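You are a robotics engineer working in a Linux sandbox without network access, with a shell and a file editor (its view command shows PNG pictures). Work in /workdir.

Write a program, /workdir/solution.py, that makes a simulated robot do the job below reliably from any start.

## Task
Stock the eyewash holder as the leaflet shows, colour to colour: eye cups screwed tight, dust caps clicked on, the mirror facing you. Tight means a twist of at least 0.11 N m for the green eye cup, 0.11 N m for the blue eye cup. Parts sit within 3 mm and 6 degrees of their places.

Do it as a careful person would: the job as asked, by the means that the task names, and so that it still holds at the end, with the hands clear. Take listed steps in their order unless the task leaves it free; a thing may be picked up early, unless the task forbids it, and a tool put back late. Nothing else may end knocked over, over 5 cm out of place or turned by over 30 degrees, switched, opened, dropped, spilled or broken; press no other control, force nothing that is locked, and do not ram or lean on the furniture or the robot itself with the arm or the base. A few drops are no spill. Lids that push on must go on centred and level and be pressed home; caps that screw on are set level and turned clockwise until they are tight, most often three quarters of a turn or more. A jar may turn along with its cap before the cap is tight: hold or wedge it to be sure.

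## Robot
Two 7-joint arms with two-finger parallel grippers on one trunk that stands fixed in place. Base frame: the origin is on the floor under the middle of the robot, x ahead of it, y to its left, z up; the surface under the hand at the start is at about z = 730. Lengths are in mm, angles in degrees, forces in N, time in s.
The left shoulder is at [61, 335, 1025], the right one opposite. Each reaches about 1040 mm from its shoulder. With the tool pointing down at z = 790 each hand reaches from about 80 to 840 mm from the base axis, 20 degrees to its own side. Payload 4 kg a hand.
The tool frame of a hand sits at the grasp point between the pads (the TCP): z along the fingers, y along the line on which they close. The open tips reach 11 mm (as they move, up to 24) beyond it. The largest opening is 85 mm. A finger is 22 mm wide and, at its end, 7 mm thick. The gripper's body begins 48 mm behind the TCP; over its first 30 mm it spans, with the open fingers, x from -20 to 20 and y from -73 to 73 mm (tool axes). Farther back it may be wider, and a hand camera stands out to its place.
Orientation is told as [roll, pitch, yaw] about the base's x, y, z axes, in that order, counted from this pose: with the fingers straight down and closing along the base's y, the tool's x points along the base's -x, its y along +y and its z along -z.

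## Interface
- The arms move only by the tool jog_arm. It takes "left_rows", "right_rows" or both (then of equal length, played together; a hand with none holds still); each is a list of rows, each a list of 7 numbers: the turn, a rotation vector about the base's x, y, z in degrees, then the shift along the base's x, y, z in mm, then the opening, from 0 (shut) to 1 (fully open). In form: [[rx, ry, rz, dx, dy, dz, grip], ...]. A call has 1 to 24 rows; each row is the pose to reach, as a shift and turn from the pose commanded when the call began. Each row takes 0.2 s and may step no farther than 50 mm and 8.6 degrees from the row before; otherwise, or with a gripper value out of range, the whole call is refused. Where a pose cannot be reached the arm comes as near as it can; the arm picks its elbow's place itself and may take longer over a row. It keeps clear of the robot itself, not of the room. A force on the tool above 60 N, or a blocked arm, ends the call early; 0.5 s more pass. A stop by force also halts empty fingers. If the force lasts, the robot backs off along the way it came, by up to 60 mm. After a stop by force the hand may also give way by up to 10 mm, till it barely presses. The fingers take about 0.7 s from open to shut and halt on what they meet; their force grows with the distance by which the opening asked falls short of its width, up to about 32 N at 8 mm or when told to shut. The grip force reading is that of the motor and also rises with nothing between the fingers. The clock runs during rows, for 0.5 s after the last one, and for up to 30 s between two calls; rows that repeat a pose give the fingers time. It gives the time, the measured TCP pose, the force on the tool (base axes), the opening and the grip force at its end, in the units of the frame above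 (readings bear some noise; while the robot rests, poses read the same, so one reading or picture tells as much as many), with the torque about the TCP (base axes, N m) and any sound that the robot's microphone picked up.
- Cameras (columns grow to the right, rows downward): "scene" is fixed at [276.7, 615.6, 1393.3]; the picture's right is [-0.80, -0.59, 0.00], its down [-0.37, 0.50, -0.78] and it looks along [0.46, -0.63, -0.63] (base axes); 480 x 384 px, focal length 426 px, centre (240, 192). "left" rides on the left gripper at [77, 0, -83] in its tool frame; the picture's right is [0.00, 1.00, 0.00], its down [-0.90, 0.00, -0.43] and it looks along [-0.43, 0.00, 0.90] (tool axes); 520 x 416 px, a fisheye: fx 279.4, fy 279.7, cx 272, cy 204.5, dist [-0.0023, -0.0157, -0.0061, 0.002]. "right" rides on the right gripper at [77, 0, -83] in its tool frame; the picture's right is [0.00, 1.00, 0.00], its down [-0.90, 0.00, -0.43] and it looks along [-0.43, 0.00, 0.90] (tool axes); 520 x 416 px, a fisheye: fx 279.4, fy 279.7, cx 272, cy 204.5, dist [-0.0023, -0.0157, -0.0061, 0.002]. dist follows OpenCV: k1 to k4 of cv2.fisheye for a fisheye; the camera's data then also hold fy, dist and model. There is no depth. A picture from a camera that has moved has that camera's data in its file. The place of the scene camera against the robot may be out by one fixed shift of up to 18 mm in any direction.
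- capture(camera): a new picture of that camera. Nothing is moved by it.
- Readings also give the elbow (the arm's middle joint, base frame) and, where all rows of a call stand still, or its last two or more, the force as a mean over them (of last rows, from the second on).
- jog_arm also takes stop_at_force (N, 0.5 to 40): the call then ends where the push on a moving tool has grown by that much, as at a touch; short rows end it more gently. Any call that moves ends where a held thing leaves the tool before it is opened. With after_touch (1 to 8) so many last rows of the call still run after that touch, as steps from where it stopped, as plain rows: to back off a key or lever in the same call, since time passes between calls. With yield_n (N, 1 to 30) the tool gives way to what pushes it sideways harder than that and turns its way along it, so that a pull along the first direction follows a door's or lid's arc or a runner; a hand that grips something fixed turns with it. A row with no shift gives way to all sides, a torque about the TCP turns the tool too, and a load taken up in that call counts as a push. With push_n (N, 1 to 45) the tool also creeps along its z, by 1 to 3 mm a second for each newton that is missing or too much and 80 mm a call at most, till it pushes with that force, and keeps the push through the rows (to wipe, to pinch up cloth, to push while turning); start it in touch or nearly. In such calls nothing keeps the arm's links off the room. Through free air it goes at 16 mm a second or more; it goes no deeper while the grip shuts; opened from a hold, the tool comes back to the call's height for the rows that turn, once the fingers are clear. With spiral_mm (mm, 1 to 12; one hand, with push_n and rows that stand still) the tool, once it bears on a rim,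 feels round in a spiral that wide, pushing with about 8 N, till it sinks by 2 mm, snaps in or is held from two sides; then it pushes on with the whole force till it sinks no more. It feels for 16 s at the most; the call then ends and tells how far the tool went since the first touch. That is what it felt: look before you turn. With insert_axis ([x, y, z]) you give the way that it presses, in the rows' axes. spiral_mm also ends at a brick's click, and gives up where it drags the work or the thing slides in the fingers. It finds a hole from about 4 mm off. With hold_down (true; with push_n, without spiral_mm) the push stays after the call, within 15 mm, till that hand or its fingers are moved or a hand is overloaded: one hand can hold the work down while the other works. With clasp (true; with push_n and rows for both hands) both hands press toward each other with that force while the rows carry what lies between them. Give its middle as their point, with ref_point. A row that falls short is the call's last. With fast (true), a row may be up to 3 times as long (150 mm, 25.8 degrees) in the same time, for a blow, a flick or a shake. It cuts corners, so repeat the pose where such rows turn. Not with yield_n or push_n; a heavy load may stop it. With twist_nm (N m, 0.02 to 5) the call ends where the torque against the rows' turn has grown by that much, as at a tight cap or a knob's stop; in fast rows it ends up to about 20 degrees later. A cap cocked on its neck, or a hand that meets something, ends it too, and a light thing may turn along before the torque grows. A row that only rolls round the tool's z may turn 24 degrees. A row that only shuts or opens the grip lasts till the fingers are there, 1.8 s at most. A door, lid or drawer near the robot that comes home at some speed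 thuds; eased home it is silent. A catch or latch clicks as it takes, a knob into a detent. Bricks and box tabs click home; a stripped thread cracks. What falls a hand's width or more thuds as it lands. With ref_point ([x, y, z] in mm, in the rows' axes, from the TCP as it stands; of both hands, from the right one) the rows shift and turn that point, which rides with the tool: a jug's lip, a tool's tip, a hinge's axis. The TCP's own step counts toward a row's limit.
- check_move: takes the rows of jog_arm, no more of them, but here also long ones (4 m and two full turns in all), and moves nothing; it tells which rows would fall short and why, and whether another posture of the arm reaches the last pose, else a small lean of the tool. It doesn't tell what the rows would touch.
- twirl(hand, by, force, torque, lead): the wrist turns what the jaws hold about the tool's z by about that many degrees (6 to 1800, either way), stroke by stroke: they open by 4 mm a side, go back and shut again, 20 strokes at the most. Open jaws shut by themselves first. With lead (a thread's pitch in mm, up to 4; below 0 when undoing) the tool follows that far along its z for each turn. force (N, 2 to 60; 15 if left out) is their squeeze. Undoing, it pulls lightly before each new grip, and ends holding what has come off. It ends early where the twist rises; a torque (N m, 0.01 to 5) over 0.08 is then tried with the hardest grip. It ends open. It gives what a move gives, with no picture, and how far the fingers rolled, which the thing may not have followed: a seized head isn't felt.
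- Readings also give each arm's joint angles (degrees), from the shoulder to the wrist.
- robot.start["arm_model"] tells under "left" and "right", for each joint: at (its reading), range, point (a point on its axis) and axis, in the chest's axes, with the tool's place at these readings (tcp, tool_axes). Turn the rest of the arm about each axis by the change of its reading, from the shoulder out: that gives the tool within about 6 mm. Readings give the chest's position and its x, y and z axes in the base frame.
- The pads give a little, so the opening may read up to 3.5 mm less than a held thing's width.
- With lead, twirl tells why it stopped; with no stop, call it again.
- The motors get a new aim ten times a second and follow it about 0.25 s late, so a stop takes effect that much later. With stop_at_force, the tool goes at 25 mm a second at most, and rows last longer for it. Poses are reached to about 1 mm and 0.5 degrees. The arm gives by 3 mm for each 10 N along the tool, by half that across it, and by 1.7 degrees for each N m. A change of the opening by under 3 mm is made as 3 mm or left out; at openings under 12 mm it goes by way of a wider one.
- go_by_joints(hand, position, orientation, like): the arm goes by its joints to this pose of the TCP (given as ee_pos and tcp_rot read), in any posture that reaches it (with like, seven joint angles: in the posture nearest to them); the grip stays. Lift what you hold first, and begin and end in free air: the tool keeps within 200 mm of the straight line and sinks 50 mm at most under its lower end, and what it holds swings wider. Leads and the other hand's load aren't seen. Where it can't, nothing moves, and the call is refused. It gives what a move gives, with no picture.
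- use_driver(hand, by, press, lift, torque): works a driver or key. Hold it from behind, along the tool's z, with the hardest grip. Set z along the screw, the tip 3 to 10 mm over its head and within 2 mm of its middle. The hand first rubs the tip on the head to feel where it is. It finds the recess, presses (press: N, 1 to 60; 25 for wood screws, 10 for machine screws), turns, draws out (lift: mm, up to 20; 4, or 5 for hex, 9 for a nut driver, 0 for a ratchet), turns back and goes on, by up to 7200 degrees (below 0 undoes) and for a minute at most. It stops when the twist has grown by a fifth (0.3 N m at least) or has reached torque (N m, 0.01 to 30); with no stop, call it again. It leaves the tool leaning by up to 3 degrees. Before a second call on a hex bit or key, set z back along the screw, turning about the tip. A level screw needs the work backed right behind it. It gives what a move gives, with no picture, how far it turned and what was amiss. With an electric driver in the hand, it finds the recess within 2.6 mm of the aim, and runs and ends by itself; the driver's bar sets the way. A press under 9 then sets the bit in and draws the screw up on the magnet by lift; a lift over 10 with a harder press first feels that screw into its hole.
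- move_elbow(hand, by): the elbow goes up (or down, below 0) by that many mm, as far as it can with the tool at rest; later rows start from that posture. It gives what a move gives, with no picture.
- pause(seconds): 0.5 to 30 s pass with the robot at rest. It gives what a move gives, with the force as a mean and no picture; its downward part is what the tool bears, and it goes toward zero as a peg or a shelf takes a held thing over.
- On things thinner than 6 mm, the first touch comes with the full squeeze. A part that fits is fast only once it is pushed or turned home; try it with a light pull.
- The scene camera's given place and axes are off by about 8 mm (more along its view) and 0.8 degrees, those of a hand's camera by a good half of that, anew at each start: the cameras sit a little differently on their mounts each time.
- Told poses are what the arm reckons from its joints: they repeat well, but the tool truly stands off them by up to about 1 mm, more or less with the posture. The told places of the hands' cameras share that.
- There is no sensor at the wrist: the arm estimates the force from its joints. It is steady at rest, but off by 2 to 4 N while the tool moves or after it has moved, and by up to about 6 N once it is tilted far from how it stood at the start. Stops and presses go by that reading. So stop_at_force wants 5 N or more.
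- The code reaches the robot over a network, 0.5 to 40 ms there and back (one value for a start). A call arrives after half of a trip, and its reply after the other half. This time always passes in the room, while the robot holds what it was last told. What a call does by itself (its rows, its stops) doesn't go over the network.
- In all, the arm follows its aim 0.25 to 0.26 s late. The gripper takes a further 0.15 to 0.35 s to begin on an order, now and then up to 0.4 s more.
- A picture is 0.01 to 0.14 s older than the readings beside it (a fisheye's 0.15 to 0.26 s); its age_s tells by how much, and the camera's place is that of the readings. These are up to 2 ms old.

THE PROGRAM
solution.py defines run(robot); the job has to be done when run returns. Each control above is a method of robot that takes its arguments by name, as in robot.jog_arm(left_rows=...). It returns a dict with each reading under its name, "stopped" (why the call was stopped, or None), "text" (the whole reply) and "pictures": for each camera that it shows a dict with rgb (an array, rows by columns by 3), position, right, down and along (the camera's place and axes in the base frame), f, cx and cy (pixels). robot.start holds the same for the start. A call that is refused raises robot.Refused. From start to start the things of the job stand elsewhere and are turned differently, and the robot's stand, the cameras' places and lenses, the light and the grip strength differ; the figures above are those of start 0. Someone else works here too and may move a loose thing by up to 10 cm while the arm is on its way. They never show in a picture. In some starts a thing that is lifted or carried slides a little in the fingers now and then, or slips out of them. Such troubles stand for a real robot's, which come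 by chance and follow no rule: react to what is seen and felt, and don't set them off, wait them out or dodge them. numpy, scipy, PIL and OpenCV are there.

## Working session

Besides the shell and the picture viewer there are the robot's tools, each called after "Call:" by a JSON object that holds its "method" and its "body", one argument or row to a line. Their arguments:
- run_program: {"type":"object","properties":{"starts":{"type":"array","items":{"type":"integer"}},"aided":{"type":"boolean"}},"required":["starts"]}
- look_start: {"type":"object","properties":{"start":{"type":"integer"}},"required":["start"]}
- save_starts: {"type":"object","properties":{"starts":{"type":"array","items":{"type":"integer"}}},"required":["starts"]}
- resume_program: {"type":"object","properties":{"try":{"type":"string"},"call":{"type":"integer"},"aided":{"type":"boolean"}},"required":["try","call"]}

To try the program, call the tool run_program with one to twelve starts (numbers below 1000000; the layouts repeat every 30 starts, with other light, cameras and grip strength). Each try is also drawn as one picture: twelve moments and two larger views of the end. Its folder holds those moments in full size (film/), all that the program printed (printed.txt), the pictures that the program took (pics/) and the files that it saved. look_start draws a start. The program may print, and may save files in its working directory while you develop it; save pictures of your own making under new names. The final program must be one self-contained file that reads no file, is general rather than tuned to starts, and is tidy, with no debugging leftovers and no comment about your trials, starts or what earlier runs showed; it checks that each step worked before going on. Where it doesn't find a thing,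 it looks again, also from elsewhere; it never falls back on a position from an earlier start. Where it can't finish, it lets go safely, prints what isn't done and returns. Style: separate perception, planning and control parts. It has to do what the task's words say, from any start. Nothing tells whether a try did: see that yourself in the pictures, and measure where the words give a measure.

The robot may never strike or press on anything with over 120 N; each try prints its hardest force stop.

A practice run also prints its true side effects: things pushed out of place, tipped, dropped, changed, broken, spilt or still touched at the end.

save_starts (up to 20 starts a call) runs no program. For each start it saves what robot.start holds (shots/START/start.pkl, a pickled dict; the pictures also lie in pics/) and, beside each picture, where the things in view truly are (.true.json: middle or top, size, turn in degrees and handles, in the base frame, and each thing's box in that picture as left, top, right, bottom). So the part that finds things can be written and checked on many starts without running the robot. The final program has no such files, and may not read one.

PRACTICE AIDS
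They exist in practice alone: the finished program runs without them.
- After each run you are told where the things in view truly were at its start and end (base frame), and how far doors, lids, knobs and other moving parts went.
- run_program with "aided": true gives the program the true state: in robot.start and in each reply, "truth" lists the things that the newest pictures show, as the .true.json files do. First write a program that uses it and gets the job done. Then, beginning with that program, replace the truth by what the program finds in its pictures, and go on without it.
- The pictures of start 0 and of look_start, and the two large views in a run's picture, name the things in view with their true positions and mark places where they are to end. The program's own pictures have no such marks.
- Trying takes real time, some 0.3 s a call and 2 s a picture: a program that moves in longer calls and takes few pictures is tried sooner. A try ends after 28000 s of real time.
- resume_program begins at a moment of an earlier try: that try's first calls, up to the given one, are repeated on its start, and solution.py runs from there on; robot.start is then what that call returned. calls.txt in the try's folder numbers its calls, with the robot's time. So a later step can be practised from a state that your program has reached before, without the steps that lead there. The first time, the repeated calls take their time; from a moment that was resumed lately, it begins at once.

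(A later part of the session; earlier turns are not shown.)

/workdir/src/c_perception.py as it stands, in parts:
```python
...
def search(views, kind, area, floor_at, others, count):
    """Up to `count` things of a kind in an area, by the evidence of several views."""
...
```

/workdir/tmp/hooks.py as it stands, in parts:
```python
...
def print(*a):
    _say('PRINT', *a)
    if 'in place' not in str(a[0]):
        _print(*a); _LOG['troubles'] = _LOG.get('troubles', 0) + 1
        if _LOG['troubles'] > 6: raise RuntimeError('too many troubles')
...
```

View /workdir/tmp/a.png

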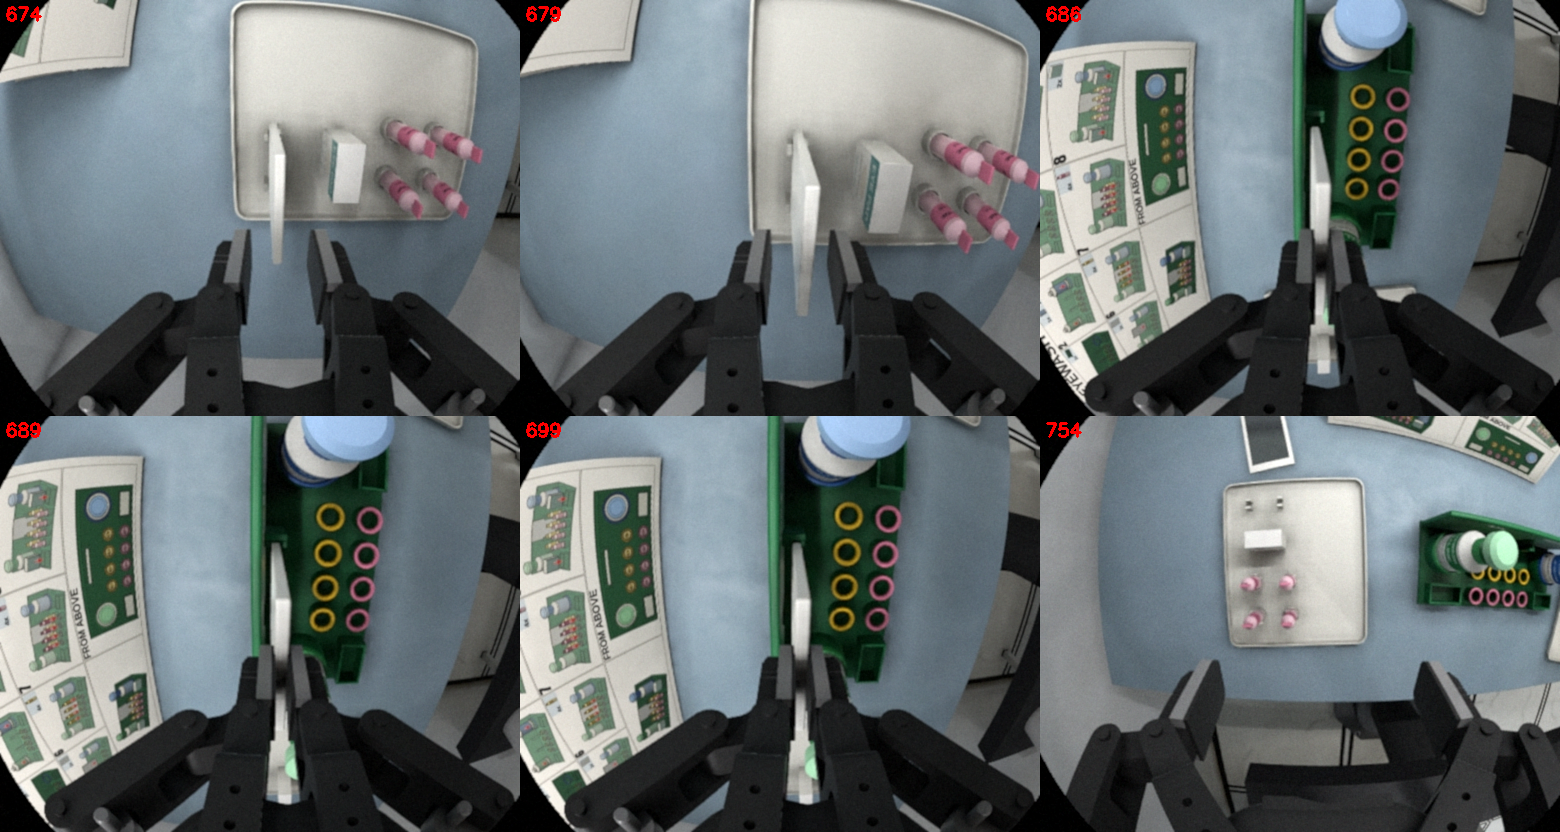

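```bash
cd /workdir && cat > tmp/q.py <<'E'
import pickle,numpy as np,sys
np.set_printoptions(suppress=True,precision=1)
for s,vs in ((631,range(104,117)),(637,range(93,106)),(650,range(92,105))):
    V=pickle.load(open(f'runs/034_start{s}/views.pkl','rb'))
    print(s)
    for i in vs:
        for t in V[i]['truth'] or []:
            if 'mirror' in t['name'] or ('tray' in t['name'] and t['centre'][1]>0): print(i,V[i]['tool'][0],{k:v for k,v in t.items() if k in('name','centre','tilt','turn','yaw','size')})
E
python tmp/q.py | cut -c1-200
python - <<'E'
import cv2,numpy as np
ims=[]
for n,(x,y,w,h) in (('754',(170,50,110,80)),('767',(200,60,200,200)),('771',(150,60,250,250))):
    im=cv2.imread(f'/workdir/runs/034_start631/pics/{n}_left.png')
    ims.append(cv2.resize(im[y:y+h,x:x+w],(600,600*h//w if w!=110 else 600),interpolation=cv2.INTER_CUBIC))
cv2.imwrite('/workdir/tmp/a.png',np.hstack(ims))
E
```

```text
631
104 [595.4 -92.1 957.6] {'name': 'mirror', 'centre': [661.0, 404.0, 793.0], 'size': [70.0, 6.0, 118.0], 'yaw': -88.0, 'tilt': 2}
105 [659.3 402.4 908.9] {'name': 'mirror', 'centre': [661.0, 404.0, 793.0], 'size': [70.0, 6.0, 118.0], 'yaw': -88.0, 'tilt': 2}
106 [661.7 403.3 864.8] {'name': 'mirror', 'centre': [661.0, 404.0, 793.0], 'size': [70.0, 6.0, 118.0], 'yaw': -88.0, 'tilt': 2}
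107 [625.5  20.4 980.9] {'name': 'mirror', 'centre': [626.0, 20.0, 909.0], 'size': [70.0, 6.0, 118.0], 'yaw': -90.0, 'tilt': 1}
108 [626.3  19.  943.1] {'name': 'mirror', 'centre': [627.0, 19.0, 871.0], 'size': [70.0, 6.0, 118.0], 'yaw': -90.0, 'tilt': 1}
109 [625.   19.5 943.1] {'name': 'mirror', 'centre': [625.0, 20.0, 871.0], 'size': [70.0, 6.0, 118.0], 'yaw': -90.0, 'tilt': 0}
110 [ 578.9   49.5 1039.6] {'name': 'mirror', 'centre': [779.0, 409.0, 733.0], 'size': [70.0, 6.0, 118.0], 'yaw': -78.0, 'tilt': 90}
111 [ 689.1  269.9 1020.5] {'name': 'mirror', 'centre': [779.0, 409.0, 733.0], 'size': [70.0, 6.0, 118.0], 'yaw': -78.0, 'tilt': 90}
112 [ 519.4  329.9 1050.3] {'name': 'mirror', 'centre': [779.0, 409.0, 733.0], 'size': [70.0, 6.0, 118.0], 'yaw': -78.0, 'tilt': 90}
113 [ 579.8  -50.3 1039.1] {'name': 'mirror', 'centre': [779.0, 409.0, 733.0], 'size': [70.0, 6.0, 118.0], 'yaw': -78.0, 'tilt': 90}
114 [ 689.8 -269.9 1020. ] {'name': 'mirror', 'centre': [779.0, 409.0, 733.0], 'size': [70.0, 6.0, 118.0], 'yaw': -78.0, 'tilt': 90}
115 [ 519.9 -328.8 1049.4] {'name': 'mirror', 'centre': [779.0, 409.0, 733.0], 'size': [70.0, 6.0, 118.0], 'yaw': -78.0, 'tilt': 90}
116 [658.  403.9 909.2] {'name': 'mirror', 'centre': [779.0, 409.0, 733.0], 'size': [70.0, 6.0, 118.0], 'yaw': -78.0, 'tilt': 90}
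637
93 [ 598.4 -174.5  957.1] {'name': 'mirror', 'centre': [609.0, 269.0, 793.0], 'size': [70.0, 6.0, 118.0], 'yaw': -99.0, 'tilt': 2}
94 [607.2 273.  911. ] {'name': 'mirror', 'centre': [609.0, 269.0, 793.0], 'size': [70.0, 6.0, 118.0], 'yaw': -99.0, 'tilt': 2}
95 [607.5 273.2 866.5] {'name': 'mirror', 'centre': [609.0, 269.0, 793.0], 'size': [70.0, 6.0, 118.0], 'yaw': -99.0, 'tilt': 2}
96 [625.6 -59.5 982.8] {'name': 'mirror', 'centre': [626.0, -65.0, 909.0], 'size': [70.0, 6.0, 118.0], 'yaw': -90.0, 'tilt': 1}
97 [626.5 -59.4 944.4] {'name': 'mirror', 'centre': [627.0, -64.0, 871.0], 'size': [70.0, 6.0, 118.0], 'yaw': -90.0, 'tilt': 1}
98 [626.  -59.9 944.4] {'name': 'mirror', 'centre': [626.0, -64.0, 871.0], 'size': [70.0, 6.0, 118.0], 'yaw': -90.0, 'tilt': 1}
99 [ 580.4   50.6 1039.9] {'name': 'mirror', 'centre': [682.0, 253.0, 742.0], 'size': [70.0, 6.0, 118.0], 'yaw': -101.0, 'tilt': 98}
100 [ 690.   269.2 1020.1] {'name': 'mirror', 'centre': [682.0, 253.0, 742.0], 'size': [70.0, 6.0, 118.0], 'yaw': -101.0, 'tilt': 98}
101 [ 520.2  330.5 1049.4] {'name': 'mirror', 'centre': [682.0, 253.0, 742.0], 'size': [70.0, 6.0, 118.0], 'yaw': -101.0, 'tilt': 98}
102 [ 579.6  -50.9 1039.8] {'name': 'mirror', 'centre': [682.0, 253.0, 742.0], 'size': [70.0, 6.0, 118.0], 'yaw': -101.0, 'tilt': 98}
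103 [ 690.  -269.6 1020.5] {'name': 'mirror', 'centre': [682.0, 253.0, 742.0], 'size': [70.0, 6.0, 118.0], 'yaw': -101.0, 'tilt': 98}
104 [ 520.9 -330.6 1049.7] {'name': 'mirror', 'centre': [682.0, 253.0, 742.0], 'size': [70.0, 6.0, 118.0], 'yaw': -101.0, 'tilt': 98}
105 [630.4 194.8 911.5] {'name': 'mirror', 'centre': [682.0, 253.0, 742.0], 'size': [70.0, 6.0, 118.0], 'yaw': -101.0, 'tilt': 98}
650
92 [ 598.9 -195.8  957.6] {'name': 'mirror', 'centre': [609.0, 232.0, 793.0], 'size': [70.0, 6.0, 118.0], 'yaw': -90.0, 'tilt': 2}
93 [608.  235.8 911.1] {'name': 'mirror', 'centre': [609.0, 232.0, 793.0], 'size': [70.0, 6.0, 118.0], 'yaw': -90.0, 'tilt': 2}
94 [607.7 237.3 866.1] {'name': 'mirror', 'centre': [609.0, 232.0, 793.0], 'size': [70.0, 6.0, 118.0], 'yaw': -90.0, 'tilt': 2}
95 [627.7 -79.1 981.7] {'name': 'mirror', 'centre': [629.0, -84.0, 909.0], 'size': [70.0, 6.0, 118.0], 'yaw': -90.0, 'tilt': 1}
96 [627.8 -77.6 943.8] {'name': 'mirror', 'centre': [629.0, -83.0, 871.0], 'size': [70.0, 6.0, 118.0], 'yaw': -90.0, 'tilt': 1}
97 [627.9 -78.1 943.6] {'name': 'mirror', 'centre': [627.0, -83.0, 871.0], 'size': [70.0, 6.0, 118.0], 'yaw': -90.0, 'tilt': 0}
98 [ 580.2   50.8 1040.1] {'name': 'mirror', 'centre': [712.0, 233.0, 733.0], 'size': [70.0, 6.0, 118.0], 'yaw': -91.0, 'tilt': 90}
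99 [ 690.1  269.1 1019.8] {'name': 'mirror', 'centre': [712.0, 233.0, 733.0], 'size': [70.0, 6.0, 118.0], 'yaw': -91.0, 'tilt': 90}
100 [ 520.9  329.6 1050.1] {'name': 'mirror', 'centre': [712.0, 233.0, 733.0], 'size': [70.0, 6.0, 118.0], 'yaw': -91.0, 'tilt': 90}
101 [ 580.   -50.3 1039.3] {'name': 'mirror', 'centre': [712.0, 233.0, 733.0], 'size': [70.0, 6.0, 118.0], 'yaw': -91.0, 'tilt': 90}
102 [ 689.5 -270.5 1019.8] {'name': 'mirror', 'centre': [712.0, 233.0, 733.0], 'size': [70.0, 6.0, 118.0], 'yaw': -91.0, 'tilt': 90}
103 [ 520.1 -331.3 1049.7] {'name': 'mirror', 'centre': [712.0, 233.0, 733.0], 'size': [70.0, 6.0, 118.0], 'yaw': -91.0, 'tilt': 90}
104 [608.1 235.  910.8] {'name': 'mirror', 'centre': [712.0, 233.0, 733.0], 'size': [70.0, 6.0, 118.0], 'yaw': -91.0, 'tilt': 90}
```

View /workdir/tmp/a.png

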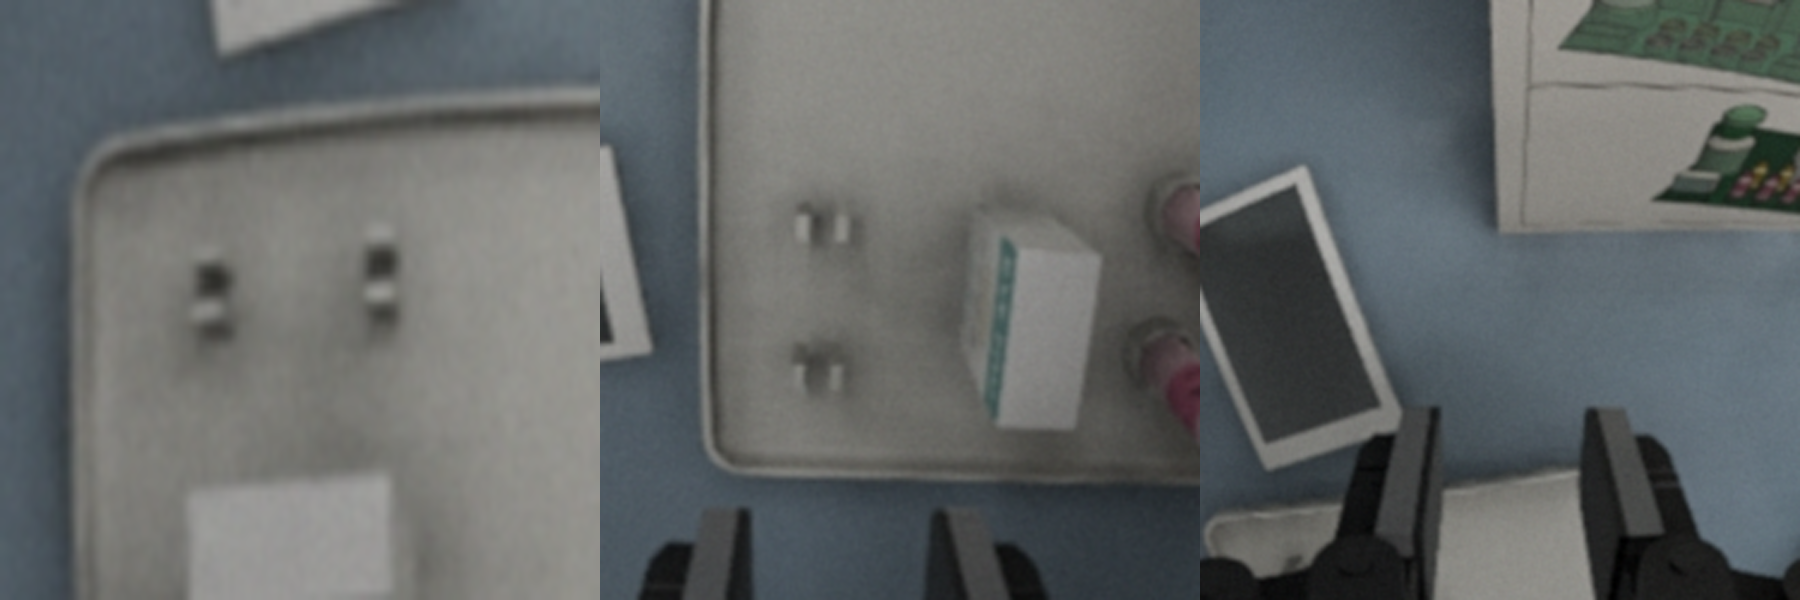

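```bash
cd /workdir && cat > tmp/q.py <<'E'
import glob,re
for f in sorted(glob.glob('runs/0[23]*/log.txt')):
    L=open(f).read().split('\n')
    idx=[i for i,l in enumerate(L) if 'choose mirror' in l]
    if not idx: continue
    out=[];n=0
    for l in L[idx[0]:idx[0]+60]:
        if 'PRINT' in l: out.append(l.split('PRINT')[1]); break
        if 'choose' in l: out.append(re.search(r"hand='(\w)\w+', pitch=(-?\d+), take=(\d+)",l).groups())
        if 'TRUE' in l: out.append(re.search(r'\[[^\]]*\] dz.*tilt \d+',l.split('off(tool)')[1]).group(0))
        if 'feel' in l and 'True' in l: n+=1
    print(f[5:-8],n,*out)
E
python tmp/q.py | cut -c1-210 | tail -70
```

```text
020_start0 1 ('l', '0', '0')  The mirror is in place.
020_start3 2 ('l', '0', '0')  mirror: the left arm fell short by 23 mm and 0 degrees.
021_start0 1 ('l', '0', '0') [ 0.4 -1.8 -0.1] dz 0.1 tilt 1 [ 0.  -1.  -0.5] dz 0.5 tilt 1 [ 0.7  0.2 -0.4] dz 0.4 tilt 1  The mirror is in place.
021_start1 1 ('l', '0', '0') ('l', '0', '0') [ 0.6 -1.3 -0.1] dz 0.1 tilt 1 [ 0.2 -0.4  0.4] dz -0.4 tilt 0 [ 0.2 -0.1 -0.9] dz 0.9 tilt 0  The mirror is in place.
021_start16 1 ('l', '0', '0') [-0.9  0.6 -0.1] dz 0.1 tilt 0 [-0.9 -0.  -0. ] dz -0.0 tilt 0 [-0.4 -0.  -0.5] dz 0.5 tilt 0  The mirror is in place.
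021_start2 1 ('l', '0', '0') [-2.1 -1.6 -0.1] dz 0.1 tilt 2 [-1.9 -1.5 -0.4] dz 0.4 tilt 1 [-1.4 -0.6 -0.2] dz 0.2 tilt 1  The mirror is in place.
021_start21 1 ('l', '0', '0') [-0.9 -0.4  0.5] dz -0.5 tilt 1 [0.  0.2 0.8] dz -0.8 tilt 0 [-0.4 -0.5  0.4] dz -0.4 tilt 0  The mirror is in place.
021_start28 3 ('l', '24', '0') [ 0.4 -1.7  0.3] dz -0.1 tilt 2 [ 0.6 -0.8  0.7] dz -0.4 tilt 1 [ 0.1 -0.6  0.6] dz -0.5 tilt 1 [0.6 0.2 0.7] dz -0.4 tilt 0 [0.4 0.1 0.6] dz -0.4 tilt 0  The mirror is in place.
021_start4 1 ('l', '0', '0') [-0.5  1.6  0. ] dz -0.0 tilt 2 [-0.8  0.5  0.1] dz -0.1 tilt 1 [-0.1 -0.6  0.5] dz -0.5 tilt 1  The mirror is in place.
021_start5 1 ('l', '0', '0') [-0.  -1.1 -0.1] dz 0.1 tilt 1 [-1.  -0.5  0.4] dz -0.4 tilt 1 [-0.1 -0.   0.3] dz -0.3 tilt 1  The mirror is in place.
025_start4 1 ('l', '0', '0') [-2.1  1.9 -0.1] dz 0.1 tilt 2 [-1.9  0.6  0. ] dz -0.0 tilt 1 [-2.4  0.1 -0.2] dz 0.2 tilt 1  The mirror is in place.
025_start5 1 ('l', '0', '0') [ 0.1 -1.9  0.1] dz -0.1 tilt 1 [-0.6 -0.6  0.2] dz -0.2 tilt 1 [ 0.4 -0.8  0.3] dz -0.3 tilt 1  The mirror is in place.
026_start13 3 ('l', '12', '0') ('l', '12', '0') [-8.7  2.5 -1.9] dz -0.0 tilt 3 [-8.2  1.4 -1. ] dz -0.8 tilt 1 [-8.3  1.8 -2. ] dz 0.1 tilt 1 [-8.   0.7 -1.5] dz -0.2 tilt 1 [-8.4  0.7 -0.9] dz -0.9 tilt 0  mi
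026_start14 1 ('l', '0', '0') [-0.1 -1.4  0. ] dz -0.0 tilt 2 [-0.  -0.8  0.1] dz -0.1 tilt 1 [ 0.5 -0.1 -0.4] dz 0.4 tilt 1  The mirror is in place.
026_start15 1 ('l', '0', '0') [ 0.3 -1.9 -0.2] dz 0.2 tilt 2 [ 0.5 -0.3  0.4] dz -0.4 tilt 1 [-0.3 -0.8  0.4] dz -0.4 tilt 1  The mirror is in place.
026_start17 1 ('l', '0', '0') ('l', '0', '0') [-0.4 -1.5 -0.1] dz 0.1 tilt 2 [-1.1 -1.   0.3] dz -0.3 tilt 1 [-0.3 -0.5  0.4] dz -0.4 tilt 1  The mirror is in place.
026_start18 3 ('l', '0', '0') [1.7 0.4 0.2] dz -0.2 tilt 0 [ 0.9 -0.6  0. ] dz -0.0 tilt 0 [ 1.  -0.1  0.2] dz -0.2 tilt 0 [ 0.9  0.2 -0.4] dz 0.4 tilt 0 [0.9 0.5 0.4] dz -0.4 tilt 1  The mirror is in place.
026_start4 1 ('l', '12', '0') [-1.7  2.  -0.3] dz -0.1 tilt 2 [-2.6  0.5 -0.5] dz 0.0 tilt 1 [-2.6  1.1 -0.2] dz -0.3 tilt 1  The mirror is in place.
026_start8 1 ('l', '0', '0') [-1.7 -0.5 -0.1] dz 0.1 tilt 0 [-1.5 -0.4 -0.6] dz 0.6 tilt 0 [-1.8 -0.   0. ] dz -0.0 tilt 0  The mirror is in place.
027_start13 1 ('l', '12', '0') [-1.2 -0.4 -0.4] dz 0.1 tilt 1 [-1.6 -1.3 -0.3] dz -0.0 tilt 1  The mirror is in place.
027_start14 1 ('l', '0', '0') [ 0.5 -0.9 -0.3] dz 0.3 tilt 1 [ 0.3 -1.2  0.6] dz -0.6 tilt 1  The mirror is in place.
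027_start22 1 ('l', '0', '0') [ 0.9 -1.3 -0.3] dz 0.3 tilt 1 [ 1.2 -1.1 -0.5] dz 0.5 tilt 1  The mirror is in place.
027_start23 1 ('l', '0', '0') [ 0.1 -0.7  0.1] dz -0.1 tilt 1 [-0.1 -0.4 -0.3] dz 0.3 tilt 0  The mirror is in place.
027_start24 1 ('l', '0', '0') [-0.3 -1.1 -0.1] dz 0.1 tilt 1 [-0.1 -0.8  0.4] dz -0.4 tilt 1  The mirror is in place.
027_start9 0 ('l', '0', '0') [ 0.3 -0.3 -0.4] dz 0.4 tilt 0 [-0.6 -0.2 -0.6] dz 0.6 tilt 0  The mirror is in place.
028_start13 1 ('l', '12', '0') [-1.2 -0.5 -0. ] dz -0.2 tilt 1 [-2.  -0.2  0.1] dz -0.5 tilt 1  The mirror is in place.
028_start22 1 ('l', '0', '0') [ 0.3 -0.3  0.1] dz -0.1 tilt 1 [ 1.2 -0.5  0.4] dz -0.4 tilt 1  The mirror is in place.
028_start23 1 ('l', '0', '0') [ 0.1 -0.6  0.4] dz -0.4 tilt 1 [-0.5 -0.8  0.3] dz -0.3 tilt 1  The mirror is in place.
028_start24 1 ('l', '0', '0') [-1.  -0.4  0.3] dz -0.3 tilt 0 [-0.7 -0.   0.5] dz -0.5 tilt 0  The mirror is in place.
028_start26 1 ('l', '0', '0') [ 0.4 -0.5 -0.4] dz 0.4 tilt 0 [-0.2 -0.1  0.4] dz -0.4 tilt 0  The mirror is in place.
028_start27 1 ('l', '0', '0') [ 0.6  0.  -0.3] dz 0.3 tilt 1 [ 1.1 -0.4 -0.3] dz 0.3 tilt 1  The mirror is in place.
028_start29 1 ('l', '0', '0') [-1.2 -1.2 -0.1] dz 0.1 tilt 1 [-1.7 -0.8  0.1] dz -0.1 tilt 0  The mirror is in place.
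029_start120 2 ('l', '0', '0') [ 0.  -0.7 -0.5] dz 0.5 tilt 0 [0.  0.1 0.6] dz -0.6 tilt 0 [-0.2  0.2 -0.3] dz 0.3 tilt 0  The mirror is in place.
029_start121 1 ('l', '0', '0') [ 0.1 -0.4  0. ] dz -0.0 tilt 1 [-0.3 -1.3 -0.1] dz 0.1 tilt 1  The mirror is in place.
029_start122 1 ('l', '0', '0') [-0.3 -0.5 -0.3] dz 0.3 tilt 1 [-0.3 -0.3 -0.3] dz 0.3 tilt 1  The mirror is in place.
029_start123 1 ('l', '0', '0') [ 0.3 -0.4  0.3] dz -0.3 tilt 1 [ 0.8 -0.   0.5] dz -0.5 tilt 1  The mirror is in place.
029_start124 1 ('l', '12', '0') [-0.6  2.3  0.3] dz -0.4 tilt 2 [-0.5  2.  -0.6] dz 0.5 tilt 1  The mirror is in place.
029_start125 1 ('l', '0', '0') [-0.4 -0.8 -0.3] dz 0.3 tilt 1 [ 0.7 -0.8 -0.1] dz 0.1 tilt 0  The mirror is in place.
029_start126 1 ('l', '0', '0') [ 0.1 -0.7  0.1] dz -0.1 tilt 1 [-0.1 -0.4 -0.4] dz 0.4 tilt 1  The mirror is in place.
029_start127 1 ('l', '12', '0') [-3.  -1.4 -0.8] dz 0.2 tilt 1 [-2.2 -0.8 -0.3] dz -0.2 tilt 1  The mirror is in place.
029_start128 1 ('l', '0', '0') [-0.4  0.1  4. ] dz -4.0 tilt 0 [ 0.1 -0.1  4.1] dz -4.1 tilt 0  The mirror is in place.
029_start130 1 ('l', '0', '0') [-0.2  0.4  0.5] dz -0.5 tilt 0 [-0.   0.4 -0.5] dz 0.5 tilt 1  The mirror is in place.
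029_start131 0 ('l', '0', '0') [0.1 0.5 0. ] dz -0.0 tilt 1 [-0.1  0.7  0. ] dz -0.0 tilt 1  The mirror is in place.
029_start132 1 ('l', '12', '0') [ 0.  -1.2 -0.2] dz 0.2 tilt 1 [ 0.  -0.7 -0.3] dz 0.3 tilt 1  The mirror is in place.
031_start307 1 ('l', '12', '0') [-0.6 -1.3 -0.5] dz 0.4 tilt 1 [-0.6 -1.  -0.7] dz 0.5 tilt 1  The mirror is in place.
033_start605 1 ('l', '0', '0') [-1.  -0.9 -0.4] dz 0.4 tilt 1 [-0.3 -1.3  0.2] dz -0.2 tilt 0  The mirror is in place.
033_start608 2 ('l', '0', '0') [-0.4 -0.1 -0.5] dz 0.5 tilt 1 [-0.1  0.   0.3] dz -0.3 tilt 0 [ 0.   0.5 -0.4] dz 0.4 tilt 0  The mirror is in place.
033_start617 1 ('l', '0', '0') [-0.4 -0.2  5.8] dz -5.8 tilt 0 [-0.6  0.3  6.1] dz -6.1 tilt 0  The mirror is in place.
033_start618 1 ('l', '0', '0') [-0.5 -0.9 -0.3] dz 0.3 tilt 1 [-0.3 -0.5 -0.2] dz 0.2 tilt 1  The mirror is in place.
033_start620 1 ('l', '12', '0') [-1.8 -1.6 -0.5] dz 0.1 tilt 1 [-1.7 -1.4 -0. ] dz -0.3 tilt 1  The mirror is in place.
033_start621 1 ('l', '0', '0') [-0.2 -0.4  0.7] dz -0.7 tilt 1 [-0.2 -0.2  0.6] dz -0.6 tilt 0  The mirror is in place.
033_start623 1 ('l', '0', '0') [ 0.4 -1.3 -0.5] dz 0.5 tilt 1 [ 0.9 -1.   0.5] dz -0.5 tilt 0  The mirror is in place.
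033_start624 1 ('l', '0', '0') [-0.1 -0.4 -0.5] dz 0.5 tilt 1 [-0.5 -0.4 -0.7] dz 0.7 tilt 0  The mirror is in place.
033_start626 1 ('l', '0', '0') [-0.1  0.2 -0.3] dz 0.3 tilt 0 [-0.1  0.1 -0.1] dz 0.1 tilt 0  The mirror is in place.
033_start627 1 ('l', '0', '0') [-0.4 -0.8 -0.3] dz 0.3 tilt 1 [-0.3 -0.1 -0.7] dz 0.7 tilt 1  The mirror is in place.
033_start629 1 ('l', '12', '0') [ 0.5 -1.3 -0.4] dz 0.5 tilt 1 [ 0.4 -1.2  0.3] dz -0.2 tilt 1  The mirror is in place.
034_start631 2 ('l', '0', '0') [ 0.4 -0.6 -0.1] dz 0.1 tilt 1 [-0.  -0.8  0.1] dz -0.1 tilt 1 [-0.5 -0.1  0.1] dz -0.1 tilt 0  mirror: it does not go in.
034_start637 2 ('l', '12', '0') [ 1.9 -0.8  0.8] dz -0.4 tilt 1 [ 1.1 -0.9  0.3] dz -0.0 tilt 1 [1.  0.1 0.2] dz 0.0 tilt 1  mirror: it does not go in.
034_start650 2 ('l', '12', '0') [ 0.5 -1.2 -0.1] dz 0.2 tilt 1 [ 1.  -1.1  0.1] dz 0.1 tilt 1 [ 0.4  0.4 -0.2] dz 0.3 tilt 0  mirror: it does not go in.
```

```bash
cd /workdir && cat src/c_perception.py
```

```text
# ======================================================================================
# Perception
# ======================================================================================

HUES = {"green": 210, "blue": 137, "pink": 21, "yellow": 282}
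SATURATIONS = {
    "green": (0.28, 0.42, 9), "blue": (0.3, 0.42, 9), "pink": (0.2, 0.34, 9), "yellow": (0.35, 0.55, 9),
    "pale green": (0.15, 0.25, 0.42), "pale blue": (0.18, 0.24, 0.38), "pale pink": (0.04, 0.12, 9),
    "pale yellow": (0.08, 0.2, 9)}
WHITE_OVER_TABLE = vec(1.13, 1, 0.91)


@dataclass
class Camera:
    """What is learnt about a hand's camera: how far it is off its told place, and how it shows grey."""
    mount: np.ndarray = field(default_factory=lambda: np.zeros(6))
    grey: np.ndarray = None


class View:
    """A picture of a hand's camera."""

    def __init__(self, picture, tool, opening, camera):
        self.lens, self.camera, self.tones = picture, camera, {}
        self.rgb = cv2.GaussianBlur(np.asarray(picture["rgb"], np.float32), (0, 0), 0.6)
        u, _, v = np.linalg.svd(np.column_stack([picture["right"], picture["down"], picture["along"]]))
        self.told = Frame(vec(*picture["position"]), u @ v)
        self.tool = tool
        self.hand = Thing(gripper(int(round(np.clip(opening, 0, 85)))), tool)
        self.set_mount(camera.mount)

    def set_mount(self, mount):
        self.frame = self.told @ Frame(mount[:3], turned_by(mount[3:]))
        self.eye = self.frame.origin

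    def project(self, points):
        local, lens = self.frame.into(points), self.lens
        off_axis = np.hypot(local[..., 0], local[..., 1]) + 1e-9
        angle = np.minimum(np.arctan2(off_axis, local[..., 2]), 1.4)
        scale = angle * np.polyval([*lens["dist"][::-1], 1], angle * angle) / off_axis
        return np.stack([lens["f"] * scale * local[..., 0] + lens["cx"],
                         lens["fy"] * scale * local[..., 1] + lens["cy"]], -1)

    def covers(self, pixels):
        """Which pixels lie in the picture and within the lens's bright circle."""
        rows, columns = self.rgb.shape[:2]
        inside = np.all((pixels > 4) & (pixels < [columns - 5, rows - 5]), -1)
        return inside & (np.linalg.norm(pixels - [self.lens["cx"], self.lens["cy"]], axis=-1) < 268)

    def sees(self, points, things=()):
        """Which points are in the picture, with neither the hand nor one of the things before them."""
        sight = points - self.eye
        distance = np.linalg.norm(sight, axis=1)
        rays = sight / distance[:, None]
        seen = self.covers(self.project(points))
        for thing in (self.hand, *things):
            seen[seen] = thing.depth(self.eye, rays[seen]) > distance[seen] - 1.0
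        return seen

    @cached_property
    def slopes(self):
        return [cv2.Sobel(cv2.GaussianBlur(self.rgb, (0, 0), 0.8), -1, *way, scale=0.25) for way in ((1, 0), (0, 1))]

    @cached_property
    def shades(self):
        """Hue, saturation and brightness (1 for the table) of each pixel."""
        balanced = cv2.GaussianBlur(self.rgb, (0, 0), 0.7) / self.camera.grey.astype(np.float32) + 0.08
        red, blue = np.log(balanced[..., 0] / balanced[..., 1]), np.log(balanced[..., 2] / balanced[..., 1])
        return np.degrees(np.arctan2(blue, red)), np.hypot(red, blue), balanced.mean(2) / 1.08

    def tone(self, colour):
        """How well each pixel has a colour, from 0 to 1."""
        if colour not in self.tones:
            hue, saturation, brightness = self.shades
            if colour == "bright":
                tone = ramp(saturation, 0.2, 0.08) * np.log(brightness + 0.3)
            elif colour == "white":
                tone = ramp(saturation, 0.13, 0.07) * ramp(brightness, 0.5, 0.75)
            else:
                faint, clear, most = SATURATIONS[colour]
                tone = (ramp(np.abs(wrap(hue - HUES[colour.split()[-1]])), 38, 20)
                        * ramp(saturation, faint, clear) * ramp(saturation, most + 0.12, most))
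                if colour.startswith("pale"):
                    tone *= ramp(brightness, 0.6, 0.85)
            self.tones[colour] = tone.astype(np.float32)
        return self.tones[colour]


def grey_from_table(views):
    """How a camera shows a grey as bright as the table, whose colour is the commonest one on it."""
    spots = level_grid((440, 900), (-500, 500), 25.0, TABLE).reshape(-1, 3)
    colours = np.vstack([sample(view.rgb, view.project(spots[view.sees(spots)])) for view in views])
    chroma = np.log(colours + 3)
    chroma -= chroma.mean(1, keepdims=True)
    alike = np.linalg.norm(chroma[::4, None] - chroma, axis=2) < 0.04
    return np.median(colours[alike[alike.sum(1).argmax()]], 0) * WHITE_OVER_TABLE


def level_grid(x_range, y_range, step, height):
    x, y = np.meshgrid(np.arange(*x_range, step), np.arange(*y_range, step), indexing="ij")
    return np.stack([x, y, np.full_like(x, height)], -1)


def sample(image, pixels):
    """Values of an image between its pixels."""
    flat = np.asarray(pixels, np.float32).reshape(-1, 2)
    padded = np.resize(flat, (-(-len(flat) // 1024), 1024, 2))
    values = cv2.remap(image, padded, None, cv2.INTER_LINEAR)
    return values.reshape(-1, *image.shape[2:])[:len(flat)].reshape(*np.shape(pixels)[:-1], *image.shape[2:])


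def outline(view, thing, others=()):
    """Points where the thing should show an edge and the edges' directions, both in the thing's frame,
    and the share of its edges that nothing else hides."""
    kind, eye = thing.kind, thing.frame.into(view.eye)
    pixel = np.linalg.norm(eye - kind.middle) / view.lens["f"]
    starts, ends = (np.vstack(e) for e in zip(*(s.edges(eye) for s in kind.solids if s.traced)))
    spans = np.linalg.norm(np.cross(ends - starts, unit(starts - eye)), axis=1)
    if kind is MIRROR:  # only its narrow ends tell where it is lengthwise
        spans *= np.where(np.linalg.norm(ends - starts, axis=1) < 8, 10, 1)
    marks = np.arange(0.5, spans.sum(), max(1.6 * pixel, spans.sum() / 900))
    edge = np.searchsorted(np.cumsum(spans), marks)
    points = ends[edge] + (starts - ends)[edge] * ((np.cumsum(spans)[edge] - marks) / spans[edge])[:, None]
    along = unit(ends - starts)[edge]
    across = unit(np.cross(along, points - eye)) * 0.35
    distance = np.linalg.norm(points - eye, axis=1)
    (depth_a, solid_a, normal_a), (depth_b, solid_b, normal_b) = (
        kind.cast(eye, unit(points + side * across - eye)) for side in (-1, 1))
    depth_a, depth_b = np.minimum(depth_a, 1e4), np.minimum(depth_b, 1e4)
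    colours = np.array([str(s.colour) for s in kind.solids])
    unhidden = np.maximum(depth_a, depth_b) > distance - 1.0
    shows = (colours[solid_a] != colours[solid_b]) | (np.maximum(depth_a, depth_b) > distance + 5)
    if kind.creased:
        shows |= np.abs(normal_a[:, 2] - normal_b[:, 2]) > 0.6
    keep = unhidden & shows & (np.minimum(depth_a, depth_b) < 1e4)
    if kind.stand:
        keep &= thing.frame.out(points)[:, 2] > TABLE + TRAY_FLOOR + kind.stand
    whole = max(1, keep.sum())
    for side in (-1, 1):
        keep[keep] = view.sees(thing.frame.out(points[keep] + side * across[keep] * 6 * pixel), others)
    return points[keep], along[keep], keep.sum() / whole


def edge_normals(view, points, along):
    pixels = view.project(points)
    tangent = unit(view.project(points + 0.1 * along) - pixels)
    return pixels, np.stack([tangent[..., 1], -tangent[..., 0]], -1)


def edge_contrast(view, frame, points, along, shifts):
    """For each shift of an outline: how much contrast the picture has across it."""
    normals = edge_normals(view, frame.out(points), along @ frame.axes.T)[1]
    pixels = view.project(frame.out(points) + shifts[:, None])
    across = sum(sample(slope, pixels) * normals[:, [k]] for k, slope in enumerate(view.slopes))
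    return np.sqrt(np.minimum(np.linalg.norm(across, axis=-1), 25)).mean(-1)


def find_edges(view, pixels, normals, reach):
    """Look for an edge to either side of each pixel: its offset along the normal and its contrast."""
    step = 0.25
    offsets = np.arange(-reach - 1, reach + 1.01, step)
    aside = np.stack([normals[:, 1], -normals[:, 0]], -1)[:, None]
    line = pixels[:, None] + offsets[None, :, None] * normals[:, None]
    profile = sum(sample(view.rgb, line + k * aside) for k in (-0.7, 0, 0.7)) / 3
    slope = np.linalg.norm(profile[:, 6:] - profile[:, :-6], axis=2)
    before, at, after = slope[:, :-2], slope[:, 1:-1], slope[:, 2:]
    offsets = offsets[4:-4]
    peaks = np.where((at >= before) & (at > after), np.sqrt(at) * np.exp(-0.7 * (offsets / reach) ** 2), 0)
    each, best = np.arange(len(pixels)), peaks.argmax(1)
    before, at, after = before[each, best], at[each, best], after[each, best]
    fine = np.clip((before - after) / (2 * (before - 2 * at + after) - 1e-9), -1, 1)
    return offsets[best] + step * fine, np.where(peaks[each, best] > 0, at, 0)


class Matches:
    """The edges of a picture that belong to a thing's outline."""

    def __init__(self, view, frame, points, along, reach):
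        self.view, self.points = view, points
        pixels, self.normals = edge_normals(view, frame.out(points), along @ frame.axes.T)
        self.offset, self.contrast = find_edges(view, pixels, self.normals, reach)
        self.pixels = pixels + self.normals * self.offset[:, None]
        self.weight = np.clip((self.contrast - 4) / 14, 0, 1) ** 0.5

    @property
    def score(self):
        return float(np.mean(self.weight * np.exp(-self.offset ** 2)))

    def errors(self, frame):
        return ((self.view.project(frame.out(self.points)) - self.pixels) * self.normals).sum(1) * self.weight


def displaced(frame, x, y, turn=0.0):
    """A frame that is shifted and turned on the table, by amounts of the order of 1."""
    return Frame(frame.origin + 10 * vec(x, y, 0), about_z(15 * turn) @ frame.axes)


def solve(errors, start, softness):
    """Robust least squares for some amounts that are expected to be of the order of 1."""
    def all_errors(amounts):
        misfit = errors(amounts) / softness
        return np.r_[np.sign(misfit) * np.sqrt(np.log1p(misfit ** 2)) * softness, 0.5 * amounts]
    return least_squares(all_errors, start, max_nfev=8).x


def fit(view, thing, others=()):
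    """Move a thing until its outline lies on the picture's edges."""
    frame, amounts = thing.frame, np.zeros(3 if thing.kind.period else 2)
    points, along, in_sight = outline(view, thing, others)
    if len(points) < 12:
        return Thing(thing.kind, frame, 0.0, 0.0)
    for reach in (3.0, 2.0, 1.5):
        matches = Matches(view, frame, points, along, reach)
        amounts = solve(lambda trial: matches.errors(displaced(thing.frame, *trial)), amounts, reach / 4)
        frame = displaced(thing.frame, *amounts)
    return Thing(thing.kind, frame, Matches(view, frame, points, along, 1.5).score, in_sight)


def calibrate(views):
    """Find how far a camera is off its told place from where it sees the open gripper, and score the fit.

    In the mean of several pictures the gripper stays sharp while the background fades.
    """
    picture = dict(views[0].lens, rgb=np.mean([view.lens["rgb"] for view in views], 0))
    view = View(picture, views[0].tool, FULL_OPENING, Camera())
    ends = np.vstack([GRIPPER_EDGES, GRIPPER_EDGES * [1, -1, 1]])
    points = np.linspace(ends[:, 0], ends[:, 1], 10).reshape(-1, 3)
    along = np.tile(unit(ends[:, 1] - ends[:, 0]), (10, 1))
    shifts = np.mgrid[-13:13.1:0.8, -13:13.1:0.8, -24:24.1:1.5].reshape(3, -1).T
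    contrast = edge_contrast(view, view.tool, points[::3], along[::3], -shifts @ view.told.axes.T)
    guesses = np.pad(shifts[np.argsort(-contrast)[:4]], ((0, 0), (0, 3)))
    return max((fit_mount(view, guess, points, along) for guess in guesses), key=lambda result: result[1])


def fit_mount(view, mount, points, along):
    """Move the camera on its mount until points of the gripper lie on the picture's edges."""
    scale = vec(4, 4, 4, 0.4, 0.4, 0.4)

    def matches_within(reach):
        view.set_mount(mount)
        shown = view.covers(view.project(view.tool.out(points)))
        return Matches(view, view.tool, points[shown], along[shown], reach)

    def errors(amounts):
        view.set_mount(amounts * scale)
        return matches.errors(view.tool)

    for reach, softness in ((3.0, 3.0), (3.0, 1.0), (2.0, 0.5), (1.5, 0.4), (1.5, 0.4)):
        matches = matches_within(reach)
        mount = solve(errors, mount / scale, softness) * scale
    return mount, matches_within(1.5).score


def surface(view, thing, others=()):
    """Points of the thing that the camera should see, by their colours, in the thing's frame."""
    points, normals, owner = thing.kind.skin(max(3.0, round(thing.kind.radius / 14)))
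    squareness = (unit(thing.frame.into(view.eye) - points) * normals).sum(1)
    shown = squareness > 0.35
    shown[shown] = view.sees(thing.frame.out(points[shown]), (thing, *others))
    colours = np.array([solid.colour for solid in thing.kind.solids])[owner]
    groups = {colour: points[shown & (colours == colour)] for colour in set(colours[shown])}
    return {colour: group[::1 + len(group) // 60] for colour, group in groups.items() if len(group) >= 6}


def colour_agreement(view, groups, frame, shifts):
    """For each shift of a thing's surface: how well the picture has the expected colours."""
    shares = [sample(view.tone(colour), view.project(frame.out(points) + shifts[:, None])).mean(-1)
              for colour, points in groups.items()]
    return (np.min(shares, 0) + np.mean(shares, 0)) / 2 if shares else np.zeros(len(shifts))


@lru_cache(maxsize=None)
def key_patterns(kind, step):
    """The turns to try for a kind, and for each one pattern a key patch: plus inside, minus around it."""
    gap = kind.key[0][2] / 25
    rim = gap + max(7.0, 2.5 * gap)
    half = max(math.hypot(length / 2, width / 2 + abs(y)) for _, _, length, width, y in kind.key) + rim + step
    x, y = np.mgrid[-math.ceil(half / step):math.ceil(half / step) + 1,
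                    -math.ceil(half / step):math.ceil(half / step) + 1] * step

    def pattern(yaw, length, width, offset):
        u, v = np.tensordot(about_z(yaw)[:2, :2].T, [x, y], 1)
        beyond = np.hypot(u, v) - length / 2
        if kind.period:
            beyond = np.maximum(np.abs(u) - length / 2, np.abs(v - offset) - width / 2)
        inside, to_gap, to_rim = (ramp(beyond, edge + step / 2, edge - step / 2) for edge in (0, gap, rim))
        return (inside / inside.sum() - (to_rim - to_gap) / (to_rim - to_gap).sum()).astype(np.float32)

    yaws = np.arange(-180, kind.period - 180, 7.5) if kind.period else [-90]
    return yaws, [[pattern(yaw, *patch[2:]) for patch in kind.key] for yaw in yaws]


def sightings(view, kind, area, floor, count, others):
    """The places in an area where the key patches of a kind stand out the most."""
    step = max(2.5, kind.radius / 36)
    yaws, patterns = key_patterns(kind, step)
    border = len(patterns[0][0]) // 2
    wider = [(low - border * step, high + border * step) for low, high in area]
    grids = [level_grid(*wider, step, floor + height) for _, height, *_ in kind.key]
    pixels = [view.project(grid) for grid in grids]
    maps = [sample(view.tone(colour), at) * view.covers(at) for (colour, *_), at in zip(kind.key, pixels)]
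    responses = [sum(cv2.matchTemplate(m, p, cv2.TM_CCORR) for m, p in zip(maps, turned)) / len(maps)
                 for turned in patterns]
    best, turn = np.max(responses, 0), np.argmax(responses, 0)
    places = grids[0][border:-border, border:-border]
    apart = 2 * round(kind.key[0][2] / step / 3) + 1
    peaks = np.argwhere((best >= cv2.dilate(best, np.ones((apart, apart)))) & (best > 0.04))
    peaks = peaks[np.argsort(-best[tuple(peaks.T)])][:12 * count]
    peaks = peaks[view.sees(places[tuple(peaks.T)], others)][:count]
    return [Thing(kind, Frame.upright(*places[i, j, :2], floor, yaws[turn[i, j]])) for i, j in peaks]


def nudge(view, thing, others, span):
    """Try a thing at many places within a span, and keep what suits colours and edges best."""
    groups, (points, along, _) = surface(view, thing, others), outline(view, thing, others)
    if len(points) < 12:
        return thing
    points, along = points[::1 + len(points) // 120], along[::1 + len(points) // 120]
    shifts = level_grid((-6, 7), (-6, 7), 1.0, 0.0).reshape(-1, 3) @ thing.frame.axes.T * span / 6
    options = []
    for turn in (-3, 0, 3) if thing.kind.period else (0,):
        frame = thing.frame @ Frame.upright(0, 0, 0, turn)
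        agreement = colour_agreement(view, groups, frame, shifts)
        merit = edge_contrast(view, frame, points, along, shifts) * (0.3 + agreement)
        options.append((merit.max(), frame.shifted(shifts[merit.argmax()])))
    return Thing(thing.kind, max(options, key=lambda option: option[0])[1])


def measure(view, thing, others=(), span=9.0):
    """Find exactly where a thing stands that is known roughly, and score how well it shows there."""
    if span:
        thing = nudge(view, thing, others, span)
    return rated(view, fit(view, thing, others), others)


def rated(view, thing, others=()):
    """Take the colours into a fitted thing's score.  It counts against it if some are out of sight."""
    groups = surface(view, thing, others)
    agreement = colour_agreement(view, groups, thing.frame, np.zeros((1, 3)))[0]
    if len(groups) < len({solid.colour for solid in thing.kind.solids}):
        agreement *= 0.7
    return replace(thing, score=float(thing.score * agreement))


def tab_turn(view, pod):
    """How far a pod is turned against its frame: its tab looks sharpest when smeared along its length."""
    colours = view.rgb / view.camera.grey.astype(np.float32)
    colours -= colours.mean(2, keepdims=True)
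    patch = level_grid((-5, 5.1), (-4.5, 4.6), 0.25, pod.kind.height)

    def sharpness(turn):
        profile = sample(colours, view.project(pod.frame.out(patch @ about_z(turn).T))).mean(0)
        return np.sum(np.diff(profile, axis=0) ** 2)

    return max(range(-90, 90), key=sharpness)


def detect(view, kind, area, floor_at, others=(), count=4):
    """Things of a kind that seem to stand in an area, the likeliest first."""
    found = []
    for thing in sightings(view, kind, area, floor_at(None), count, others):
        rise = floor_at(thing.frame.origin) - thing.frame.origin[2]
        sight = thing.frame.origin + UP * kind.key[0][1] - view.eye
        found.append(measure(view, Thing(kind, thing.frame.shifted(sight * rise / sight[2])), others))
    return sorted(found, key=lambda thing: -thing.merit)


def cross_check(views, thing, others):
    """Score a thing by all the views that should show it."""
    seen = [measure(view, thing, others, span=0) for view in views if np.linalg.norm(thing.middle - view.eye) < 520]
    weights = np.array([float(ramp(s.in_sight, 0.3, 0.8)) for s in seen])
    scores = np.array([s.score * (s.apart(thing) < 6) for s in seen])
    return Thing(thing.kind, thing.frame, math.sqrt(thing.merit * (weights @ scores) / (weights.sum() + 0.5)))


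def has_its_band(views, thing, others):
    """Bottles differ only in their bands: whether no other bottle suits the pictures better."""
    if thing.kind not in BOTTLES.values():
        return True
    return thing.kind is max(BOTTLES.values(), key=lambda k: cross_check(views, replace(thing, kind=k), others).score)


def overlap(a, b):
    """Whether two things would stand in each other."""
    return b.kind.distance(b.frame.into(a.frame.out(a.kind.skin(12.0)[0])), 0.0) < -3 or (
        a.kind is b.kind and a.apart(b) < a.kind.key[0][2] * 0.7)


def search(views, kind, area, floor_at, others, count):
    """Up to `count` things of a kind in an area, by the evidence of several views."""
    candidates = []
    for view in views:
        nearby = [(max(low, middle - 400), min(high, middle + 400)) for (low, high), middle in zip(area, view.eye)]
        if all(high - low > 30 for low, high in nearby):
            candidates += detect(view, kind, nearby, floor_at, others, count + 2)
    distinct = []
    for thing in sorted(candidates, key=lambda thing: -thing.merit * thing.in_sight):
        if thing.merit > 0.12 and not any(overlap(thing, other) for other in (*others, *distinct)):
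            distinct.append(thing)
    checked = [cross_check(views, thing, others) for thing in distinct[:count + 3]]
    return sorted(checked, key=lambda thing: -thing.score)[:count]


WORKING_AREA = ((400, 960), (-560, 560))
SEEN, FAINT = 0.25, 0.12


class Scene:
    """What is known to be on the table."""

    def __init__(self):
        self.holder, self.trays, self.loose, self.stocked = None, [], [], {}

    def things(self, *left_out):
        everything = [self.holder, *self.stocked.values(), *self.loose, *self.trays]
        return [thing for thing in everything if thing is not None and thing not in left_out]

    def tray_under(self, point):
        return next((tray for tray in self.trays if np.all(np.abs(tray.frame.into(point)[:2]) < TRAY.high[:2])), None)

    def floor_at(self, point):
        return TABLE + TRAY_FLOOR * (point is None or self.tray_under(point) is not None)

    def put_holder(self, frame):
        """Note a new place of the holder; what is in it goes along."""
        if self.holder is None:
            self.holder = Thing(HOLDER, frame)
        change = frame @ self.holder.frame.inverse()
        for thing in (self.holder, *self.stocked.values()):
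            moved = change @ thing.frame
            thing.frame = Frame.upright(*moved.origin, moved.yaw)

    def find_holder(self, views, area=WORKING_AREA):
        found = [thing for view in views for thing in detect(view, HOLDER, area, lambda _: TABLE, count=2)]
        best = max(found, key=lambda thing: thing.merit, default=None)
        if best is None or best.merit < SEEN:
            return False
        self.put_holder(best.frame)
        return True

    def find_trays(self, views):
        found = search(views, TRAY, ((400, 790), WORKING_AREA[1]), lambda _: TABLE, [self.holder], 2)
        self.trays = [tray for tray in found if tray.score > SEEN]
        return len(self.trays) == 2

    def find_parts(self, views, wanted):
        """Look for so many loose parts of each kind, on the trays first; tell whether all were found."""
        self.loose = [part for part in self.loose
                      if cross_check(views, replace(part, score=0.5), self.things(part, *self.trays)).score > SEEN]
        front = min(tray.frame.origin[0] for tray in self.trays) - TRAY.high[1] - 40
        table = ((front, WORKING_AREA[0][1]), WORKING_AREA[1])
        for kind in sorted(wanted, key=lambda kind: -kind.height):
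            missing = wanted[kind] - sum(part.kind is kind for part in self.loose)
            others, found = self.things(*self.trays), []
            if missing > 0 and kind not in BOTTLES.values():
                for tray in self.trays:
                    area = [(middle - 135, middle + 135) for middle in tray.frame.origin[:2]]
                    found += [part for part in search(views, kind, area, self.floor_at, others, missing)
                              if part.score > 0.18 and self.tray_under(part.frame.origin)]
            if len(found) < missing:
                found += [part for part in search(views, kind, table, self.floor_at, others + found, missing + 1)
                          if part.score > SEEN and has_its_band(views, part, others)]
            self.loose += [self._squared(part) for part in sorted(found, key=lambda part: -part.score)[:missing]]
        return not wanted - Counter(part.kind for part in self.loose)

    def _squared(self, part):
        """The part with its front toward the robot; round parts are taken to be turned like their tray."""
        tray = self.tray_under(part.frame.origin)
        yaw = tray.frame.yaw if tray and not part.kind.period else part.frame.yaw
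        return Thing(part.kind, Frame.upright(*part.frame.origin, wrap(yaw + 90, 180) - 90), part.score)

    def follow(self, view, thing, hiding=()):
        """Measure a thing anew, and look around for it if it has gone; tell whether it was seen."""
        others = [*self.things(thing, *self.trays), *hiding]
        seen = measure(view, thing, others)
        stayed = seen.apart(thing) < 4 and min(seen.score, seen.in_sight) > FAINT
        if not stayed and seen.merit < SEEN + 0.1 and thing not in self.stocked.values():
            area = [(middle - 130, middle + 130) for middle in thing.frame.origin[:2]]
            floor_at = self.floor_at if thing is not self.holder else lambda _: TABLE
            around = [found for found in detect(view, thing.kind, area, floor_at, others, 6)
                      if found.merit > max(SEEN + 0.1, 1.5 * seen.merit)
                      and not any(overlap(found, other) for other in others if other not in self.stocked.values())]
            if around:
                seen = around[0] if thing is self.holder else self._squared(around[0])
        if not stayed and seen.merit < SEEN:
            return False
        if thing is self.holder:
            self.put_holder(seen.frame)
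        else:
            thing.frame = seen.frame
        return True

    def misses(self, view, thing):
        """Whether a view should show a thing well, and does not."""
        seen = measure(view, thing, self.things(thing, *self.trays), span=3)
        return seen.in_sight > 0.4 and seen.score < FAINT / 2

    def follow_around(self, view, part):
        """Measure a loose part anew, with whatever is near it and well in sight."""
        for thing in (self.holder, *self.loose):
            near = thing is not part and thing.apart(part) < 80 + thing.kind.radius
            if near and outline(view, thing, self.things(thing, *self.trays))[2] > 0.7:
                self.follow(view, thing)
        return self.follow(view, part)
```

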